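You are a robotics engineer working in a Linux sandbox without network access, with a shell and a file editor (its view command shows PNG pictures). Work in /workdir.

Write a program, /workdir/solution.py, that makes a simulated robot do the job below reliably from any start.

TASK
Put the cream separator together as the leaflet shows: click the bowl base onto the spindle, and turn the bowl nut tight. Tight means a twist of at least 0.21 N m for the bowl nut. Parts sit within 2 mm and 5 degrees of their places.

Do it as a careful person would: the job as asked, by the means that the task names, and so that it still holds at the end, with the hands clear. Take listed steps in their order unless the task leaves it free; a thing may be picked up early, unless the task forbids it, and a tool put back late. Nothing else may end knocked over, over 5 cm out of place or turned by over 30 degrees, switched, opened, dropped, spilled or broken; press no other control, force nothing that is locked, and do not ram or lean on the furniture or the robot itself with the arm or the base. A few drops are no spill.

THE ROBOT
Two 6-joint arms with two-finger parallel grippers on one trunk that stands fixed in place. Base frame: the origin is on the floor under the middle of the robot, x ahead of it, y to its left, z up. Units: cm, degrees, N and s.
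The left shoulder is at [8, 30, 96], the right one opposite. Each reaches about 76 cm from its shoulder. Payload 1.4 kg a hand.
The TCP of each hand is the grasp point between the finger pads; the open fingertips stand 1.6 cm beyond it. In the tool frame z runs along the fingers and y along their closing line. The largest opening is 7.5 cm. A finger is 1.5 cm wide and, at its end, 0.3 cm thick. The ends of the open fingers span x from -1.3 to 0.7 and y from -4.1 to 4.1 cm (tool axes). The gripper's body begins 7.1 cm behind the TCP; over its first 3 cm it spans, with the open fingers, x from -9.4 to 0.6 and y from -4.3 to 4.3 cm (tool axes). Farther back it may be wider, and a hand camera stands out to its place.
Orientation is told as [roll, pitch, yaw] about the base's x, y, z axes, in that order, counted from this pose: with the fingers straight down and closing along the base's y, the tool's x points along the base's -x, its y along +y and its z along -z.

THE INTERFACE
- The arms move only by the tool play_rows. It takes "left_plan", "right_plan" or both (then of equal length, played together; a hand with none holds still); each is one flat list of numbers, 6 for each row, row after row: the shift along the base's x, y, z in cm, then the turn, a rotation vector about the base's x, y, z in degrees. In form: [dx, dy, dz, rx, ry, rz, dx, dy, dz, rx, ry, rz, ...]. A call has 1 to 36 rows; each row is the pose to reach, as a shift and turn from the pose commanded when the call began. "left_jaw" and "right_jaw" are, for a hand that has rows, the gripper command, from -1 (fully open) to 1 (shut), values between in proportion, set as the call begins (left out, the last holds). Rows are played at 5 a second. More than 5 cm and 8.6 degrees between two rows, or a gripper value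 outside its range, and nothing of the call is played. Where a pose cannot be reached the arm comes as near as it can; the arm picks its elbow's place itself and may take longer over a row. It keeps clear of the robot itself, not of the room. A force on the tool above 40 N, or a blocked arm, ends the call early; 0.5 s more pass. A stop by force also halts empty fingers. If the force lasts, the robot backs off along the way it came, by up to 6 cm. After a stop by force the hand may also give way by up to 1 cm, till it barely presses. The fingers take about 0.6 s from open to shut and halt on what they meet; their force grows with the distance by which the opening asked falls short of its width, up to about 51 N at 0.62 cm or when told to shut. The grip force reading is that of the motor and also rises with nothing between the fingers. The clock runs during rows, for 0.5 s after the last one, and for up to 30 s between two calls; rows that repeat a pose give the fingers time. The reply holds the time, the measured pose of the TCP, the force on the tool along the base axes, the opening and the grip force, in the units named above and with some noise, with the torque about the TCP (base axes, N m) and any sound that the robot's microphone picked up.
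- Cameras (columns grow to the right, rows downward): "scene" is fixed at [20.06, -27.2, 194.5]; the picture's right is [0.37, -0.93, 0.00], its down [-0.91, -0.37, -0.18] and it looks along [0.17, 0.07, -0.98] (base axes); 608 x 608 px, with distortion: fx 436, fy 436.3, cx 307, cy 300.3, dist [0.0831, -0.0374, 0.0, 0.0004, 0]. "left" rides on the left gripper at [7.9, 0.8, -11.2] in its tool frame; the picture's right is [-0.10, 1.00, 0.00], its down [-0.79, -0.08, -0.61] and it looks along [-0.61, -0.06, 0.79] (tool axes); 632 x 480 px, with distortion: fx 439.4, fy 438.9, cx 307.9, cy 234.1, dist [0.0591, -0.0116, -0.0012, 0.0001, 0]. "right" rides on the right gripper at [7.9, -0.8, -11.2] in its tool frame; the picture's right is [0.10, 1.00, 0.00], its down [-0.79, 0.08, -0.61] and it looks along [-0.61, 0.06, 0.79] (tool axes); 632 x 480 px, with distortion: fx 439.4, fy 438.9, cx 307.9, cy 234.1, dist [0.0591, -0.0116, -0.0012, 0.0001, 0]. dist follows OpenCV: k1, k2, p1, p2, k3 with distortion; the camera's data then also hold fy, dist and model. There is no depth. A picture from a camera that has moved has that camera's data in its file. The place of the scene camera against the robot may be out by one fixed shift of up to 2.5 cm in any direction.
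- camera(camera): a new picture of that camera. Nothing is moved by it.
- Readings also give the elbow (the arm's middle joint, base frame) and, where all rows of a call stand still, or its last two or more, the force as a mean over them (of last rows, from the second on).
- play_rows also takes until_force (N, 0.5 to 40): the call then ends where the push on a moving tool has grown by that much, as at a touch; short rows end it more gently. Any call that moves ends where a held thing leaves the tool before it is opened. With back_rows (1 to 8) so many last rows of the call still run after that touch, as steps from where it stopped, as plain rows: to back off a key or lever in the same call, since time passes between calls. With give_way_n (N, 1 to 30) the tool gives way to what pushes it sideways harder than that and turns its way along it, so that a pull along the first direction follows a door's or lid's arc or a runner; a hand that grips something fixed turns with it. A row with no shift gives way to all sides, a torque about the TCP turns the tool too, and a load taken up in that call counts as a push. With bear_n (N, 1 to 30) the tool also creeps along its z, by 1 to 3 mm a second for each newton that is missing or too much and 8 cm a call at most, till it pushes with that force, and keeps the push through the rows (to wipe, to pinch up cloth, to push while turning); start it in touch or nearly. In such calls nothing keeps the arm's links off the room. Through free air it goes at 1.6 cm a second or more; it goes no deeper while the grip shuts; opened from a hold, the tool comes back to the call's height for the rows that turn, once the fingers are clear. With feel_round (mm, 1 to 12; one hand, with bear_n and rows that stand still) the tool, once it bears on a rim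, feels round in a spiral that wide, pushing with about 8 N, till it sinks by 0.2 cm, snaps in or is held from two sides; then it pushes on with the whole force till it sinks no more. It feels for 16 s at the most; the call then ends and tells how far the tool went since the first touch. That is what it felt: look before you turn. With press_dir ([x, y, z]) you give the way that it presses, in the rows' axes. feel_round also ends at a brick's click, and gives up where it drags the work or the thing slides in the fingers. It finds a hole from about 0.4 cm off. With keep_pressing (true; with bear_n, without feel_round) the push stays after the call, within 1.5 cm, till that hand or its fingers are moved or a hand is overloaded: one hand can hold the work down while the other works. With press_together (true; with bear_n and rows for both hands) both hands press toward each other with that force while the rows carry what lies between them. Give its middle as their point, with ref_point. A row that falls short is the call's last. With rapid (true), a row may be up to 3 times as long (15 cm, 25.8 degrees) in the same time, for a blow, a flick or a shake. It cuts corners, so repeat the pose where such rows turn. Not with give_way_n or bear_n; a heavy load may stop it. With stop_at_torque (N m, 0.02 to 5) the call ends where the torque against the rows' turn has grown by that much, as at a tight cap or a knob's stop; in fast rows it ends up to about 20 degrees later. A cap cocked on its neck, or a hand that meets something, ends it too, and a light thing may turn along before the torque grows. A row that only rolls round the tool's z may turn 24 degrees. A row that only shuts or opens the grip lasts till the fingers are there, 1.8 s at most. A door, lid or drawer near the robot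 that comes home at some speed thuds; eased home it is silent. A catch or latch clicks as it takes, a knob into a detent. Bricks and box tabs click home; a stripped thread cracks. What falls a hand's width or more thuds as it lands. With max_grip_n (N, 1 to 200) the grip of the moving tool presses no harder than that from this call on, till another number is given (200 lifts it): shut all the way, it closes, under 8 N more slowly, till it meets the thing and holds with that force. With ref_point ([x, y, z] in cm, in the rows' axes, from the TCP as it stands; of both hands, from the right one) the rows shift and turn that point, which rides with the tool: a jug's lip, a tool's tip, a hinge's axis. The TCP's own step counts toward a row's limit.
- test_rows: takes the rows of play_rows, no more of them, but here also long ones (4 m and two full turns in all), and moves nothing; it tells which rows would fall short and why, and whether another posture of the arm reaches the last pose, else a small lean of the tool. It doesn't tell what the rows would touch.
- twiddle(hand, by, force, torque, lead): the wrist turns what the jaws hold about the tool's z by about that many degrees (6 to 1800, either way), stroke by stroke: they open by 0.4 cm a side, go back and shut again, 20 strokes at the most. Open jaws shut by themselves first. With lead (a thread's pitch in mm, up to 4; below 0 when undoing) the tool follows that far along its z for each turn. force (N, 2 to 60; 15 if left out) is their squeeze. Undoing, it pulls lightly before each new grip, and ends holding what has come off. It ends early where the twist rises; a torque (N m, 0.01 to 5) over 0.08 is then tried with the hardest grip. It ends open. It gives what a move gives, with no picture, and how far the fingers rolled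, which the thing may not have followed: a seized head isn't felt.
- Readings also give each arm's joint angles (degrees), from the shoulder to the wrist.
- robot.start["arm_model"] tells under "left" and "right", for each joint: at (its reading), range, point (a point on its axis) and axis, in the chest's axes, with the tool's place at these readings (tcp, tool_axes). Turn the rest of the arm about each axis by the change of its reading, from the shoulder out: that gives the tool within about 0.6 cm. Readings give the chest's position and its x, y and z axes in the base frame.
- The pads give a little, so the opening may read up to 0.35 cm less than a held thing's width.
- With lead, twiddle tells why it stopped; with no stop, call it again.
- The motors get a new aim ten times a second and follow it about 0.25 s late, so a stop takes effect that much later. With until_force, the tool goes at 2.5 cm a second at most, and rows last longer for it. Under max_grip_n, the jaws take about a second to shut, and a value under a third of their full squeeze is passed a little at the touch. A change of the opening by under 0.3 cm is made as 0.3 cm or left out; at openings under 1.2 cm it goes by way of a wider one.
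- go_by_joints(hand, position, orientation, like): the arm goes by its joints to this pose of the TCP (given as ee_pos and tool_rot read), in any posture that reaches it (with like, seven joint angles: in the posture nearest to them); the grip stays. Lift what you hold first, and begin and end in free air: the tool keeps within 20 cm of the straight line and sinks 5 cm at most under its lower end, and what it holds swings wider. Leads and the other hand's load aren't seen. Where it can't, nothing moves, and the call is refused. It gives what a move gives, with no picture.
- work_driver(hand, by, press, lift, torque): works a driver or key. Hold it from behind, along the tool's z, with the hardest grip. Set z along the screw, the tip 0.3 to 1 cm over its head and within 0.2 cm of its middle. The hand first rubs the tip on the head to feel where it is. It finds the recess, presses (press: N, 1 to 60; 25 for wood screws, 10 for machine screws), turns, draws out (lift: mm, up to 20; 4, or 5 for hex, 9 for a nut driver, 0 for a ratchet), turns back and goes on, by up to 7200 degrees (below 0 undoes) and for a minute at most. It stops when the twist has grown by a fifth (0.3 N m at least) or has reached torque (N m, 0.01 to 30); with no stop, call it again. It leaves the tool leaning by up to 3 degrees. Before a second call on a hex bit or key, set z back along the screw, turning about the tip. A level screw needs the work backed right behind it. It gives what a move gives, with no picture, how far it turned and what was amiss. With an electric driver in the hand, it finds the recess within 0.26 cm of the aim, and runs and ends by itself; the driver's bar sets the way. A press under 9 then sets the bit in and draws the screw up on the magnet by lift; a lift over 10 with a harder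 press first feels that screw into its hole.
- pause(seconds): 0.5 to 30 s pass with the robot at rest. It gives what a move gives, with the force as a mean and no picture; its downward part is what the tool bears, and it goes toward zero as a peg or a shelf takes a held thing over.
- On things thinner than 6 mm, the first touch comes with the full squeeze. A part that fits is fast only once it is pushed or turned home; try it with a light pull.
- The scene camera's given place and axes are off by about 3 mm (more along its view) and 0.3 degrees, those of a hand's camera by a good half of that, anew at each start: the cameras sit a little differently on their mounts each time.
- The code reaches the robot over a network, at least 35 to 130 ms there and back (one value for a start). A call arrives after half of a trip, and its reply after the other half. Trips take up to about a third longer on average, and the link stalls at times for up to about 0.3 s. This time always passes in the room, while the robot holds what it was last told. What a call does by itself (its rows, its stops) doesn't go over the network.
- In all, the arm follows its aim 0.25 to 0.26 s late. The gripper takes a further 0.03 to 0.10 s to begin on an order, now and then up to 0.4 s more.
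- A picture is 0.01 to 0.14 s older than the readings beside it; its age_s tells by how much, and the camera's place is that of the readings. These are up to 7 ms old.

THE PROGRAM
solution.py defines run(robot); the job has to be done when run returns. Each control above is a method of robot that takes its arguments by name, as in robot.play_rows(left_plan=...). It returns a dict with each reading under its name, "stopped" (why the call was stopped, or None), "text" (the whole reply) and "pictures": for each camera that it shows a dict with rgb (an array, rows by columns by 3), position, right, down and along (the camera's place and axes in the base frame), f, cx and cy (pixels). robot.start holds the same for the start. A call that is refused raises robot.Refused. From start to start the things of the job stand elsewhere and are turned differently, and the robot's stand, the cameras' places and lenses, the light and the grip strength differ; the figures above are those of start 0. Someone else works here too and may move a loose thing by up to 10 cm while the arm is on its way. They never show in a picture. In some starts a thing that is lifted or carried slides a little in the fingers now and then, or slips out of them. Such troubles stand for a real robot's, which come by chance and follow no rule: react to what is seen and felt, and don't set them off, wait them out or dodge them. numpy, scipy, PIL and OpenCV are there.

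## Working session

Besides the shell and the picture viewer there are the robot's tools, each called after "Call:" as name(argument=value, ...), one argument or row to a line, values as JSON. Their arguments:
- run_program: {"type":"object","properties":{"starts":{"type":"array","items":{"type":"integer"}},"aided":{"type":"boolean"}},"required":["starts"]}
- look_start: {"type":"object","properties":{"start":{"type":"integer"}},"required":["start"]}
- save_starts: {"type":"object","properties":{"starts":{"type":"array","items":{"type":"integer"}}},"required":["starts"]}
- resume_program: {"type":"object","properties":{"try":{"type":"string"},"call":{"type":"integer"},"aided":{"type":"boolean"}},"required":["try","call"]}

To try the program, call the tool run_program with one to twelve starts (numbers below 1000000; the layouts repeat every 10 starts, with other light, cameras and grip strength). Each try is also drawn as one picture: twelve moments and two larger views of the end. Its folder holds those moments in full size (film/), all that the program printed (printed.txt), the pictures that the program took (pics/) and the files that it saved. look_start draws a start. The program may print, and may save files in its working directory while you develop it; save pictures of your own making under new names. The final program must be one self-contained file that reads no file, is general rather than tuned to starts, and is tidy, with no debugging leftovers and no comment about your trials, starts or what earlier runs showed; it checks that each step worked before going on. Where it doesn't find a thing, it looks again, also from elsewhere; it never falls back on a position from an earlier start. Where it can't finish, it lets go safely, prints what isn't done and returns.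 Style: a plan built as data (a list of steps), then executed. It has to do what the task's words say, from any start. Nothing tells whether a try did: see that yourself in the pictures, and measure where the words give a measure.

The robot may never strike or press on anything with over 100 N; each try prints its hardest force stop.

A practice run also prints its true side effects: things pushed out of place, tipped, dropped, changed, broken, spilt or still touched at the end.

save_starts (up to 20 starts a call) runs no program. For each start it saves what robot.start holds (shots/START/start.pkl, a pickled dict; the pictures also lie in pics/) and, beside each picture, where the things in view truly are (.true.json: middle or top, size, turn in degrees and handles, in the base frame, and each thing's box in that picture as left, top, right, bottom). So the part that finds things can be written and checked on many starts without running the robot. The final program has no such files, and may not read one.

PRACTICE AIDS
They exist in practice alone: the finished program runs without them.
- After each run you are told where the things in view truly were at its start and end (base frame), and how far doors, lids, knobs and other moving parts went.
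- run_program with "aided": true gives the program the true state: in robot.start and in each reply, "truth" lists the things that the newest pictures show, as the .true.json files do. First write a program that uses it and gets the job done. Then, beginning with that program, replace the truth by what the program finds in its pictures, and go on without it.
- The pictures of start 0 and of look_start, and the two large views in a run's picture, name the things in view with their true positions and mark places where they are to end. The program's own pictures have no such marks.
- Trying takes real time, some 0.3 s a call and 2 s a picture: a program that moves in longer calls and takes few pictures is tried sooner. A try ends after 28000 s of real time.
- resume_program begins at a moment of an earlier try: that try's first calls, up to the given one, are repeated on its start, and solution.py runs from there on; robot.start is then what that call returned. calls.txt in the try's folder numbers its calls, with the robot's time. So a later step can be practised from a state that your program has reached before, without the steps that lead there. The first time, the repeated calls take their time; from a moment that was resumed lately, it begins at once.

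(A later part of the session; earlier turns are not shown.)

```bash
cd /workdir; wc -l src/*.py; cat src/a_geometry.py src/b_shapes.py
```

```text
   98 src/a_geometry.py
  190 src/b_shapes.py
  340 src/c_picture.py
  390 src/d_arm.py
  188 src/e_world.py
  211 src/f_plan.py
  293 src/g_job.py
 1710 total
"""Puts the cream separator together.

The parts are found in the scene picture and measured in the hands' pictures by their outlines.
The same pictures teach a filter how far each arm's readings are off. Units: cm, degrees, N.
"""
import itertools
import math
from dataclasses import dataclass

import cv2
import numpy as np
from scipy.spatial.transform import Rotation

TABLE = 74.0
UP = np.array([0.0, 0.0, 1.0])
FINGERS_DOWN = np.diag([-1.0, 1.0, -1.0])
HANDS = ("right", "left")


class Trouble(Exception):
    """A step that did not work."""


# ---------------------------------------------------------------- geometry

def spin(vector):
    """The rotation matrices of rotation vectors in degrees."""
    x, y, z = np.moveaxis(np.radians(np.asarray(vector, float)), -1, 0)
    angle = np.sqrt(x * x + y * y + z * z)[..., None, None] + 1e-12
    zero = np.zeros_like(x)
    cross = np.stack([zero, -z, y, z, zero, -x, -y, x, zero], -1).reshape(x.shape + (3, 3)) / angle
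    return np.eye(3) + np.sin(angle) * cross + (1 - np.cos(angle)) * (cross @ cross)


def frame(axes, place):
    """Poses as 4 x 4 matrices."""
    axes, place = np.asarray(axes, float), np.asarray(place, float)
    pose = np.zeros(np.broadcast_shapes(axes.shape[:-2], place.shape[:-1]) + (4, 4))
    pose[..., :3, :3], pose[..., :3, 3], pose[..., 3, 3] = axes, place, 1
    return pose


def upright(place, yaw=0.0):
    return frame(spin(UP * yaw), place)


def pitched(place, yaw, pitch):
    """A tool pose whose fingers lean forward from straight down and close along a level line."""
    return frame(spin(UP * yaw) @ spin([0, -pitch, 0]) @ FINGERS_DOWN, place)


def raised(pose, height):
    return frame(pose[..., :3, :3], pose[..., :3, 3] + np.multiply.outer(height, UP))


def nudged(pose, step):
    """The pose after a shift and a turn about its own origin, both in base axes."""
    return frame(spin(step[..., 3:]) @ pose[..., :3, :3], pose[..., :3, 3] + step[..., :3])


def step_between(start, end):
    turn = end[..., :3, :3] @ np.swapaxes(start[..., :3, :3], -1, -2)
    shift = end[..., :3, 3] - start[..., :3, 3]
    vector = Rotation.from_matrix(turn.reshape(-1, 3, 3)).as_rotvec(degrees=True)
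    return np.concatenate([shift, vector.reshape(shift.shape)], -1)


def carry(pose, points):
    """Points of the pose's frame in the frame outside it."""
    return points @ np.swapaxes(pose[..., :3, :3], -1, -2) + (
        pose[:3, 3] if pose.ndim == 2 else pose[..., None, :3, 3])


def within(pose, points):
    return (points - pose[:3, 3]) @ pose[:3, :3]


def squared_up(axes):
    u, _, v = np.linalg.svd(np.array(axes, float).T)
    return u @ v


def wrap(angle):
    return (angle + 180) % 360 - 180


def bearing(vector):
    return math.degrees(math.atan2(vector[1], vector[0]))


def tilt_of(pose):
    return math.degrees(math.acos(np.clip(pose[2, 2], -1, 1)))


def length(vector):
    return np.linalg.norm(vector, axis=-1)


# ---------------------------------------------------------------- the parts' shapes

@dataclass
class Block:
    """A box on a turned body, by its extents in the body's frame. Only a sharp one's edges are looked for."""
    x: tuple
    y: tuple
    z: tuple
    colour: str
    sharp: bool = True

    def __post_init__(self):
        self.low, self.high = np.array([self.x, self.y, self.z], float).T

    def corners(self, height):
        return np.array([[self.x[i], self.y[j], height] for i, j in ((0, 0), (1, 0), (1, 1), (0, 1))])

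    def edges(self):
        """The ends of each edge and the direction that it is seen from."""
        foot, top = map(self.corners, self.z)
        for i in range(4 if self.sharp else 0):
            yield top[i - 1], top[i], UP
            side = np.cross(foot[i] - foot[i - 1], UP)
            yield foot[i - 1], foot[i], side / length(side)

    def clearance(self, points):
        beyond = np.maximum(self.low - points, points - self.high)
        return length(np.maximum(beyond, 0)) + np.minimum(beyond.max(-1), 0)

    def hides(self, points, eye):
        way = eye - points + 1e-9
        ends = np.array([(self.low - points) / way, (self.high - points) / way])
        return np.maximum(ends.min(0).max(-1), 1e-4) < np.minimum(ends.max(0).min(-1), 1)


class Shape:
    """A turned body. Its section is a list of corners (radius, height), counter-clockwise."""

    def __init__(self, colour, section, blocks=()):
        self.colour, self.blocks = colour, blocks
        self.corners = np.array(section, float).reshape(-1, 2)
        self.sides = np.roll(self.corners, -1, 0) - self.corners
        self.normals = self.sides[:, ::-1] * [1, -1] / length(self.sides)[:, None]
        self.radius, self.height = self.corners.max(0, initial=0)
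        self.height = max([self.height] + [block.z[1] for block in blocks])
        self.span = max([self.radius] + [length(block.corners(0)).max() for block in blocks])

    def hides(self, points, eye):
        """Which points the body hides from the eye; all in its own frame."""
        hidden = np.zeros(len(points), bool)
        middle, way = UP * self.height / 2, eye - points
        share = np.clip(((middle - points) * way).sum(1) / (way * way).sum(1), 0, 1)
        near = length(points + share[:, None] * way - middle) < math.hypot(self.span, self.height / 2)
        if near.any():
            hidden[near] = self._crosses(points[near], way[near])
            for block in self.blocks:
                hidden[near] |= block.hides(points[near], eye)
        return hidden

    def _crosses(self, points, way):
        (r, z), (dr, dz) = self.corners.T, self.sides.T
        flat = np.abs(dz) < 1e-3
        slope = dr / np.where(flat, 1, dz)
        pp, pw, ww = ((a[:, :2] * b[:, :2]).sum(1)[:, None] for a, b in ((points, points), (points, way), (way, way)))
        height, climb = points[:, 2:], way[:, 2:] + 1e-9
        r0, r1 = r + slope * (height - z), slope * climb
        a, b, c = ww - r1 * r1 + 1e-9, pw - r0 * r1, pp - r0 * r0
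        root = np.sqrt(np.maximum(b * b - a * c, 0))
        hit = np.zeros(a.shape, bool)
        for t in ((-b - root) / a, (-b + root) / a):
            rise = height + t * climb - z
            hit |= ~flat & (root > 0) & (t > 1e-4) & (t < 1) & (rise * (rise - dz) < 0)
        t = (z - height) / climb
        out = np.sqrt(np.maximum(pp + 2 * t * pw + t * t * ww, 0)) - r
        return (hit | flat & (t > 1e-4) & (t < 1) & (out * (out - dr) < 0)).any(1)

    def outline(self, eye, gap, section=True, blocks=True):
        """Points a gap apart on the edges that the eye sees: place, tangent and the way out of the body."""
        rows = [np.zeros((0, 3, 3))]
        reach, toward = math.hypot(*eye[:2]) + 1e-6, math.atan2(eye[1], eye[0])
        for i, ((r, z), side, normal) in enumerate(zip(self.corners, self.sides, self.normals) if section else ()):
            if r > 0:
                angles = toward + np.linspace(0, 2 * math.pi, int(np.clip(2 * math.pi * r / gap, 10, 160)), False)
                out = normal + self.normals[i - 1]
                round_about = turned([1, 0], angles + math.pi / 2)
                rows.append(np.stack([turned([r, z], angles), round_about, turned(out / length(out), angles)], 1))
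            count = int(length(side) / gap)
            grazing = (r - normal[1] * (eye[2] - z) / max(normal[0], 1e-6)) / reach
            if normal[0] > 0.1 and abs(grazing) < 0.98 and count:
                places = [r, z] + np.outer((np.arange(count) + 0.5) / count, side)
                for angle in toward + np.array([1, -1]) * math.acos(grazing):
                    angles = np.full(count, angle)
                    rows.append(np.stack([turned(v, angles) for v in (places, side / length(side), normal)], 1))
        for block in self.blocks if blocks else ():
            for start, end, out in block.edges():
                count = int(length(end - start) / gap)
                places = start + np.outer((np.arange(count) + 0.5) / max(count, 1), end - start)
                rows.append(np.stack(np.broadcast_arrays(places, (end - start) / length(end - start), out), 1))
        rows = np.concatenate(rows)
        return rows[~self.hides(rows[:, 0] + 0.04 * rows[:, 2], eye)]

    def surface(self, gap):
        """Points a gap apart all over the turned body, and their normals."""
        rows = [np.zeros((0, 2, 3))]
        for corner, side, normal in zip(self.corners, self.sides, self.normals):
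            rings = math.ceil(length(side) / gap)
            for ring in range(rings):
                place = corner + side * (ring + 0.5) / rings
                count = round(2 * math.pi * place[0] * length(side) / rings / gap ** 2)
                angles = 2.4 * len(rows) + np.linspace(0, 2 * math.pi, count, False)
                rows.append(np.stack([turned(place, angles), turned(normal, angles)], 1))
        return np.concatenate(rows)

    def hull(self):
        """Points that stand for the body where it must keep clear of others."""
        angles = np.linspace(0, 2 * math.pi, 16, False)
        tips = [block.corners(z) * [share, 1, 1] for block in self.blocks for z in block.z for share in (1, .8)]
        return np.concatenate([turned(corner, angles) for corner in self.corners] + tips)

    def clearance(self, points):
        """How far points of its own frame are from the body; below 0 inside it."""
        gaps = np.full(points.shape[:-1], np.inf)
        if len(self.corners):
            offsets = np.stack([length(points[..., :2]), points[..., 2]], -1)[..., None, :] - self.corners
            share = np.clip((offsets * self.sides).sum(-1) / (self.sides ** 2).sum(-1), 0, 1)
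            gaps = length(offsets - share[..., None] * self.sides).min(-1)
            level = offsets[..., 1] / (self.sides[:, 1] + 1e-9)
            crossings = ((level >= 0) & (level < 1) & (offsets[..., 0] < level * self.sides[:, 0])).sum(-1)
            gaps = np.where(crossings % 2, -gaps, gaps)
        for block in self.blocks:
            gaps = np.minimum(gaps, block.clearance(points))
        return gaps


def turned(section_points, angles):
    """Points or directions (radius, height) of a section, turned about the axis by angles in radians."""
    r, z = np.moveaxis(np.asarray(section_points, float), -1, 0)
    return np.stack(np.broadcast_arrays(r * np.cos(angles), r * np.sin(angles), z), -1)


def channel(end, half, height, colour):
    """A spout's channel: two walls and a floor."""
    walls = [Block((5.3, end), sides, (.47, height), colour) for sides in ((-half, .22 - half), (half - .22, half))]
    return walls + [Block((5.3, end), (-half, half), (.48, .7), colour, False)]


SHAPES = {
    "drive unit": Shape("red", [(0, .78), (4.37, .78), (4.37, 7.02), (5.59, 7.02), (5.59, 7.8), (4.57, 7.8),
                                (4.57, 8.16), (4.3, 8.45), (4.2, 8.45), (4.2, 7.8), (.98, 7.8), (.98, 8.15),
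                                (.47, 8.15), (.47, 9.3), (.3, 9.53), (0, 9.53)],
                        [Block((-5.37, 5.37), (-6.14, 6.14), (0, .76), "red"),
                         Block((4.4, 8.8), (-.8, .8), (1, 6.5), "steel", False),
                         Block((8.8, 14), (-1, 1), (1, 3), "wood", False)]),
    "bowl base": Shape("steel", [(0, 0), (3.18, 0), (3.18, .74), (2.55, .74), (2.55, 1.65), (.8, 1.65), (.8, 9.5),
                                 (.64, 9.72), (0, 9.72)]),
    "bowl seal": Shape("red", [(2.75, 0), (3.14, 0), (3.14, .39), (2.75, .39)]),
    "milk distributor": Shape("brass", [(.85, 0), (2.48, 0), (2.48, .3), (1.5, 1.39), (1.18, 1.39), (1.18, 5.2),
                                        (1.02, 5.4), (.85, 5.4)]),
    "cone disc": Shape("steel", [(2.3, 0), (2.48, 0), (2.48, .3), (1.55, 1.33), (1.25, 1.33), (1.25, 1.1)]),
    "top disc": Shape("blue", [(2.3, 0), (2.48, 0), (2.48, .3), (1.54, 1.25), (1.54, 3), (1.24, 3), (1.24, 1.1)]),
    "bowl hood": Shape("steel", [(2.77, 0), (3.13, 0), (3.13, 4.18), (1.99, 5.31), (1.99, 7.2), (.85, 7.2),
                                 (.85, 6.8), (1.66, 6.8), (1.66, 5.2), (2.77, 3.9)]),
    "bowl nut": Shape("brass", [(.83, 0), (1.59, 0), (1.59, 1.24), (.83, 1.24)]),
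    "bowl guard": Shape("red", [(4.68, 0), (5.04, 0), (5.04, 5.4), (4.68, 5.4)]),
    "skim spout": Shape("steel", [(4.2, 0), (4.55, 0), (4.55, .47), (5.47, .47), (5.47, 2.43), (5.19, 2.43),
                                  (5.19, .8), (3.83, .8), (2.6, 1.83), (2.48, 1.83), (3.5, .47), (4.2, .47)],
                        channel(10.9, 1.15, 1.68, "steel")),
    "cream spout": Shape("brass", [(4.75, 0), (5.05, 0), (5.05, .47), (5.47, .47), (5.47, 2.41), (5.2, 2.41),
                                   (5.2, .82), (2.55, .82), (2.55, 1.82), (2.16, 1.82), (2.16, .55), (4.75, .55)],
                         channel(9.6, .72, 1.75, "brass")),
    "float chamber": Shape("steel", [(0, 0), (5.03, 0), (5.03, .47), (5.5, .47), (5.5, .72), (2.58, 1.39),
                                     (2.58, 1.65), (3.15, 1.65), (3.15, 4.5), (2.9, 4.5), (2.9, 1.95), (0, 1.95)]),
    "milk float": Shape("white", [(0, 0), (2.59, 0), (2.59, .7), (.7, .92), (.7, 2.04), (0, 2.04)]),
    "milk tank": Shape("steel", [(0, 0), (2.75, 0), (2.75, .59), (3.6, .59), (6.9, 3.45), (6.9, 6.54), (6.48, 6.54),
                                 (6.48, 3.5), (3.4, .94), (1.06, .94), (1.06, 2.52), (.69, 2.52), (.69, .94),
                                 (0, .94)]),
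    "tank stopper": Shape("black", [(0, 0), (.58, 0), (.58, 6.53), (1.11, 6.53), (1.11, 7.7), (.9, 7.89), (0, 7.89)]),
    "holder": Shape("wood", [(0, 0), (2.39, 0), (2.39, .67), (1.39, .67), (1.39, 2.93), (.7, 2.93), (.7, .67),
                             (0, .67)]),
    "peg": Shape("wood", [(0, .8), (1.47, .8), (1.47, 2.85), (1.17, 2.85), (1.17, 3.3), (0, 3.3)],
                 [Block((-4.2, 4.2), (-4.2, 4.2), (0, .8), "wood", False)]),
    "seal stand": Shape("wood", [], [Block((-2.96, 2.96), (-3.76, 3.76), (0, .77), "wood"),
                                     Block((-.68, .68), (-3.78, 3.78), (.77, 1.98), "wood")]),
}

# What a part waits on, and how high above the table its foot is then.
STANDS = {"bowl seal": ("seal stand", 2.0), "cone disc": ("peg", 2.1), "top disc": ("peg", 2.1),
          "tank stopper": ("holder", .67)}
```

```bash
cd /workdir; cat src/c_picture.py
```

```text
# ---------------------------------------------------------------- pictures

# Each colour as log(red / green), log(blue / green) and log(brightness / the table's), then their spreads.
COLOURS = {
    "table": (-.17, -.035, -.1, .05, .05, .45),
    "steel": (.01, -.01, .3, .07, .07, .6),
    "white": (.01, -.03, .8, .05, .05, .3),
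    "black": (.02, -.02, -.7, .10, .10, .3),
    "red": (.85, -.13, -.1, .26, .10, .5),
    "brass": (.25, -.85, -.1, .15, .32, .6),
    "wood": (.23, -.27, .3, .07, .08, .4),
    "blue": (-.35, .4, 0, .17, .12, .5),
}
WAYS = 8
SURE = 0.3


def slopes_of(rgb, blur):
    soft = 8 * np.sqrt(cv2.GaussianBlur(rgb.astype(np.float32), (0, 0), blur) + 6)
    return [cv2.Sobel(soft, cv2.CV_32F, dx, 1 - dx, scale=1 / 8) for dx in (1, 0)]


class Picture:
    """A picture with its lens, its camera's pose and the pixels that the robot does not cover."""

    def __init__(self, shot):
        self.rgb = shot["rgb"]
        self.size = np.array(self.rgb.shape[1::-1])
        self.focal = np.array([shot["f"], shot.get("fy", shot["f"])])
        self.centre = np.array([shot["cx"], shot["cy"]])
        self.lens = np.array(shot.get("dist", np.zeros(5)), float)
        self.pose = frame(squared_up([shot["right"], shot["down"], shot["along"]]), shot["position"])
        self.free = np.ones(self.rgb.shape[:2], np.uint8)
        self.slopes = slopes_of(self.rgb, 0.7)
        self.layers = {}

    @property
    def eye(self):
        return self.pose[:3, 3]

    def depth(self, points):
        return (points - self.eye) @ self.pose[:3, 2]

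    def scale(self, point):
        """Pixels to the centimetre at a point."""
        return self.focal[0] / max(length(point - self.eye), 5)

    def project(self, points):
        local = within(self.pose, points)
        x, y = (np.clip(local[..., i] / np.maximum(local[..., 2], 1e-3), -1.4, 1.4) for i in (0, 1))
        k1, k2, p1, p2, k3 = self.lens
        r = x * x + y * y
        grow = 1 + np.minimum(r, 1.5) * k1 + np.minimum(r, 1.5) ** 2 * (k2 + np.minimum(r, 1.5) * k3)
        return self.centre + self.focal * np.stack([x * grow + 2 * p1 * x * y + p2 * (r + 2 * x * x),
                                                    y * grow + p1 * (r + 2 * y * y) + 2 * p2 * x * y], -1)

    def at_height(self, pixels, height):
        """The points of a level plane that the pixels show."""
        matrix = np.array([[self.focal[0], 0, self.centre[0]], [0, self.focal[1], self.centre[1]], [0, 0, 1]])
        flat = cv2.undistortPoints(np.array(pixels, float).reshape(-1, 1, 2), matrix, self.lens).reshape(-1, 2)
        rays = np.c_[flat, np.ones(len(flat))] @ self.pose[:3, :3].T
        return self.eye + rays * ((height - self.eye[2]) / np.minimum(rays[:, 2:], -1e-3))

    def cover(self, points, margin):
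        """Marks what lies behind the hull of the points as unseen."""
        hull = cv2.convexHull(np.round(self.project(points)).astype(np.int32))
        cv2.fillConvexPoly(self.free, hull, 0)
        cv2.polylines(self.free, [hull], True, 0, 2 * margin)

    def shows(self, pixels):
        cell = np.round(pixels).astype(int)
        kept = np.clip(cell, 3, self.size - 4)
        return (cell == kept).all(-1) & (self.free[kept[..., 1], kept[..., 0]] > 0)

    def across(self, points, tangents):
        """Where edge points show, and the directions across the edges there."""
        pixels = self.project(points)
        along = self.project(points + 0.01 * tangents) - pixels
        return pixels, along[:, ::-1] * [1, -1] / (length(along)[:, None] + 1e-12)

    def nearest_edges(self, pixels, normals, reach):
        """How far along each normal a clear edge lies, and how clear it is."""
        steps = np.arange(-reach - 0.5, reach + 0.6, 0.5)
        line = pixels[:, None] + steps[:, None] * normals[:, None]
        total = 0
        for aside in (-1.5, 0, 1.5):
            spots = (line + aside * (normals[:, ::-1] * [-1, 1])[:, None]).astype(np.float32)
            for slope, share in zip(self.slopes, normals.T):
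                total = total + cv2.remap(slope, spots, None, cv2.INTER_LINEAR) * share[:, None, None]
        strength = np.sqrt((total ** 2).mean(2)) / 3 * self.shows(line)
        before, here, after = strength[:, :-2], strength[:, 1:-1], strength[:, 2:]
        merit = (here >= before) & (here > after) & (before > 0) & (after > 0)
        merit = merit * np.minimum(here, 6 + 0.15 * here) * np.exp(-(steps[1:-1] / reach) ** 2)
        best = np.arange(len(pixels)), merit.argmax(1)
        bend = np.minimum(before[best] - 2 * here[best] + after[best], -1e-6)
        fine = np.clip(0.25 * (before[best] - after[best]) / bend, -0.3, 0.3)
        return steps[1:-1][best[1]] + fine, here[best] * (merit[best] > 0)

    def outline(self, shape, pose, others):
        """The points of a shape's outline, in its own frame, that this picture should show."""
        local = shape.outline(within(pose, self.eye), 4 / self.scale(pose[:3, 3]))
        points, _, out = np.moveaxis(placed(local, pose), 1, 0)
        seen = self.shows(self.project(points)) & (self.depth(points) > 4)
        seen[seen] = in_sight((points + 0.04 * out)[seen], self.eye, others)
        return local[seen]

    def pull(self, outline, reach, pivot):
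        """Matches outline points to the picture's edges.

        Returns the normal equations for a shift and turn of the points about the pivot, and the
        share of them that lie on an edge.
        """
        points, slack = outline[:, 0], max(1.0, self.scale(outline[:, 0].mean(0)) / 22)
        reach *= slack
        pixels, normals = self.across(points, outline[:, 1])
        miss, strength = self.nearest_edges(pixels, normals, reach)
        rates = np.stack([((self.project(points + 0.01 * e) - pixels) * normals).sum(1) * 100 for e in np.eye(3)], 1)
        rates = np.c_[rates, np.radians(np.cross(points - pivot, rates))]
        weight = np.clip((strength - 0.8) / 3, 0, 1) / (1 + (miss / (0.3 * reach)) ** 2) ** 2
        weight *= 0.4 / (1 + weight.sum() / 60) / slack ** 2
        on_edge = (np.abs(miss) < slack) & (strength > 1.2)
        return rates.T @ (rates * weight[:, None]), rates.T @ (weight * miss), on_edge.mean()

    def measure(self, shape, guess, others, pivot, spread):
        """Fits a shape's pose to the picture, from a guess with a covariance of shift and turn about the pivot.

        Returns the pose and the share of its outline that lies on edges.
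        """
        joint = frame(np.eye(3), pivot)
        hung, firmness = np.linalg.inv(joint) @ guess, np.linalg.inv(spread)
        middle = carry(guess, UP * shape.height / 2)
        shifts, scores = self.match([(shape, guess)], 3 * math.sqrt(spread.diagonal()[:3].max()) * self.scale(middle), others)
        slid = self.pose[:3, :2] @ shifts[scores.argmax()] * self.depth(middle) / self.focal[0]
        fits = []
        for shift, reaches in ((np.zeros(3), (5, 4, 3, 2, 2)), (slid, (9, 7, 5, 4, 3, 2, 2))):
            moved, share = nudged(joint, np.append(shift, np.zeros(3))), 0
            for reach in reaches:
                outline = placed(self.outline(shape, moved @ hung, others), moved @ hung)
                if len(outline) < 12:
                    share = 0
                    break
                info, draw, share = self.pull(outline, reach, moved[:3, 3])
                moved = nudged(moved, np.linalg.solve(info + firmness, draw - firmness @ step_between(joint, moved)))
            fits.append((moved @ hung, share))
        return max(fits, key=lambda fit: fit[1])

    def tones(self, rgb):
        """Log colour ratios and brightness, balanced by the table's green."""
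        def logs(values):
            r, g, b = np.moveaxis(np.log(values.astype(np.float32) + 4), -1, 0)
            return np.stack([r - g, b - g, np.maximum(r, g) / 2 + g / 2], -1)

        sample = cv2.blur(self.rgb, (5, 5))[::4, ::4][self.free[::4, ::4] > 0]
        sample = logs(sample[sample[:, 1] > 25])
        sample = sample[sample[:, 1] < 0.12]
        green = sample[sample[:, 0] < np.percentile(sample[:, 0], 8) + 0.06]
        return logs(rgb) - (np.median(green, 0) - [*COLOURS["table"][:2], 0]).astype(np.float32)

    def layer(self, shrink):
        """Maps of a shrunken picture: edge evidence by direction, the odds of each colour, what is seen."""
        if shrink not in self.layers:
            def small(image):
                how = cv2.INTER_AREA if shrink >= 1 else cv2.INTER_CUBIC
                return np.maximum(cv2.resize(image, None, fx=1 / shrink, fy=1 / shrink, interpolation=how), 0)

            rgb = small(self.rgb.astype(np.float32))
            gx, gy = slopes_of(rgb, 0.6)
            edges = [np.tanh(np.sqrt(((gx * math.cos(a) + gy * math.sin(a)) ** 2).mean(2)) / 4)
                     for a in np.arange(WAYS) * math.pi / WAYS]
            edges = [cv2.GaussianBlur(edges[i] - edges[i - WAYS // 2], (0, 0), 0.5) for i in range(WAYS)]
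            tones = self.tones(cv2.GaussianBlur(rgb, (0, 0), 0.6))
            odds = np.array([np.exp(-0.5 * (((tones - c[:3]) / c[3:]) ** 2).sum(-1)) for c in COLOURS.values()])
            odds = np.minimum(2 * odds / (odds.sum(0) + 0.02), 1)
            seen = small(self.free.astype(np.float32)) > 0.9
            self.layers[shrink] = np.concatenate([edges, odds, [seen]]).astype(np.float32) * seen
        return self.layers[shrink]

    def match(self, members, radius, others=()):
        """Slides the look of some shapes, given with their poses, over the picture by up to a radius in pixels.

        Returns the shifts and a score of up to 1 for each.
        """
        place = members[0][1][:3, 3]
        shrink = self.shrink_at(place)
        maps = self.layer(shrink)
        span = math.ceil(radius / shrink)
        shifts = np.stack(np.meshgrid(*[np.arange(-span, span + 1)] * 2), -1).reshape(-1, 2)

        def share(pixels, planes):
            cells = np.round((pixels + 0.5) / shrink - 0.5).astype(int)
            total, seen = np.zeros((2, 2 * span + 1, 2 * span + 1), np.float32)
            for (x, y), plane in zip(cells - span, planes):
                x0, y0 = max(x, 0), max(y, 0)
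                x1, y1 = min(x + 2 * span + 1, maps.shape[2]), min(y + 2 * span + 1, maps.shape[1])
                if x0 < x1 and y0 < y1:
                    total[y0 - y:y1 - y, x0 - x:x1 - x] += maps[plane, y0:y1, x0:x1]
                    seen[y0 - y:y1 - y, x0 - x:x1 - x] += maps[-1, y0:y1, x0:x1]
            return (total / np.maximum(seen, 0.5 * len(cells) + 8)).ravel()

        edges, skin, planes, about = look_of(members, others, self.eye, 2.5 * shrink / self.scale(place))
        edge = share(self.project(edges[:, 0]), self.ways(edges))
        own = plane_of(members[0][0].colour)
        colour = share(self.project(skin), planes) - 0.5 * share(self.project(about), [own] * len(about))
        return shifts * shrink, np.sqrt(np.maximum(edge, 0) * np.maximum(colour, 0))

    def glance(self, points, planes, shrink):
        """The values of a layer's maps where the points show."""
        maps = self.layer(shrink)
        cells = np.round((self.project(points) + 0.5) / shrink - 0.5).astype(int)
        kept = np.clip(cells, 0, np.array(maps.shape[:0:-1]) - 1)
        return maps[planes, kept[..., 1], kept[..., 0]] * (cells == kept).all(-1)

    def shrink_at(self, place):
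        return 2.0 ** round(math.log2(max(self.scale(place), 4) / 8))

    def ways(self, outline):
        """The maps that hold the edges of an outline."""
        normals = self.across(outline[:, 0], outline[:, 1])[1]
        return np.round(np.arctan2(normals[:, 1], normals[:, 0]) / math.pi * WAYS).astype(int) % WAYS


def plane_of(colour):
    return WAYS + list(COLOURS).index(colour)


def placed(outline, pose):
    outline = outline @ pose[:3, :3].T
    outline[:, 0] += pose[:3, 3]
    return outline


def in_sight(points, eye, bodies):
    """Which points none of the bodies, each a shape and its pose, hides from the eye."""
    seen = np.ones(len(points), bool)
    for shape, pose in bodies:
        seen[seen] = ~shape.hides(within(pose, points[seen]), within(pose, eye))
    return seen


def look_of(members, others, eye, gap):
    """The outline of a group of shapes, points on its skin with their colours' maps, and points beside it."""
    def unhidden(points):
        return in_sight(points, eye, [*members, *others])

    edges, skin, planes = [], [], []
    for shape, pose in members:
        outline = placed(shape.outline(within(pose, eye), gap, blocks=False), pose)
        edges.append(outline[unhidden(outline[:, 0] + 0.04 * outline[:, 2])])
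        points, normals = np.moveaxis(shape.surface(max(shape.radius / 8, 0.3)) @ pose[:3, :3].T, 1, 0)
        points = points + pose[:3, 3] + 0.04 * normals
        facing = (normals * (eye - points)).sum(1) / length(eye - points)
        points = points[(facing > np.arange(len(points)) * 0.618 % 1) & unhidden(points)]
        skin.append(points)
        planes += [plane_of(shape.colour)] * len(points)
    shape, pose = members[0]
    angles = np.linspace(0, 2 * math.pi, 24, False)
    hole = shape.corners[:, 0].min() - 0.7
    rings = [(shape.radius + 0.8, 0), (shape.radius + 0.8, shape.height / 2)] + [(hole, 0)] * int(hole > 1)
    about = carry(pose, np.concatenate([turned(ring, angles) for ring in rings]))
    return np.concatenate(edges), np.concatenate(skin), planes, about[unhidden(about)]


def group_at(kind, place):
    """The shapes seen where a part waits: itself and its stand, if that is round."""
    members = [(SHAPES[kind], upright(place))]
    stand, height = STANDS.get(kind, (None, 0))
    if stand and SHAPES[stand].radius and abs(place[2] - TABLE - height) < 0.5:
        members.append((SHAPES[stand], upright(place - UP * height)))
    return members


def search(picture, kind, height, low, high):
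    """Where a kind of part may stand at a height between two corners of the table: (score, place), best first."""
    shape = SHAPES[kind]
    tile = min(length(np.append((np.array(low) + high) / 2, height) - picture.eye) / 8, 12)
    lift = UP * shape.height / 2
    corners = tile / 2 * np.array([[1, 1, 0], [1, -1, 0], [-1, 1, 0], [-1, -1, 0]])
    probes = np.array([[x, y, 0] for x, y in itertools.product(np.arange(-1, 1.01, 0.04), repeat=2)])
    found = []
    for x, y in itertools.product(*(np.arange(a + tile / 2, b + tile / 2, tile) for a, b in zip(low, high))):
        place = np.array([x, y, height])
        about = place + lift + probes * (tile / 2 + shape.radius)
        tint = picture.glance(about, plane_of(shape.colour), picture.shrink_at(place))
        if picture.depth(place) < 8 or tint.mean() * (tile + 2 * shape.radius) ** 2 < 0.35 * shape.radius ** 2:
            continue
        pixel = picture.project(place + lift)
        radius = min(np.abs(picture.project(place + lift + corners) - pixel).max(), 100)
        shifts, scores = picture.match(group_at(kind, place), radius)
        places = picture.at_height(pixel + shifts, height + lift[2]) - lift
        scores = scores * (np.abs(places - place).max(1) < 0.55 * tile)
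        while scores.max() > 0.25:
            best = scores.argmax()
            found.append((float(scores[best]), places[best]))
            scores = scores * (length(places - places[best]) > 2.5)
    kept = []
    for score, place in sorted(found, key=lambda hit: -hit[0]):
        if all(length(place - other) > 2.5 for _, other in kept):
            kept.append((score, place))
    return kept


def share_out(wanted, hits, taken):
    """Gives each wanted kind its best place that no other part takes up, the clearest cases first."""
    wanted, taken, given = list(wanted), list(taken), []

    def open_hits(kind):
        return [hit for hit in hits[kind] if hit[0] > SURE and all(
            length(hit[1][:2] - place[:2]) > 0.8 * (SHAPES[kind].radius + SHAPES[other].radius)
            for other, place in taken)]

    def lead(kind):
        scores = [hit[0] for hit in open_hits(kind)] + [SURE] * 9
        return scores[0] - scores[wanted.count(kind)]

    while wanted:
        kind = max(wanted, key=lead)
        wanted.remove(kind)
        for _, place in open_hits(kind)[:1]:
            taken.append((kind, place))
            given.append((kind, place))
    return given


def facing(picture, shape, place):
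    """The yaw at which a shape's blocks best fit the picture."""
    def fit(yaw):
        pose, total = upright(place, yaw), 0
        eye = within(pose, picture.eye)
        for block in shape.blocks:
            top = np.array([[x, y, block.z[1] + 0.05] for x in np.linspace(*block.x, 9)[1:-1]
                            for y in np.linspace(*block.y, 7)[1:-1]])
            top = carry(pose, top[~shape.hides(top, eye)])
            total += picture.glance(top, plane_of(block.colour), shrink).sum() / (len(top) + 3)
        edges = placed(shape.outline(eye, 0.4, section=False), pose)
        return total + picture.glance(edges[:, 0], picture.ways(edges), shrink).sum() / (len(edges) + 3)

    shrink = picture.shrink_at(place)
    return max(np.arange(-180.0, 180, 2), key=fit)
```

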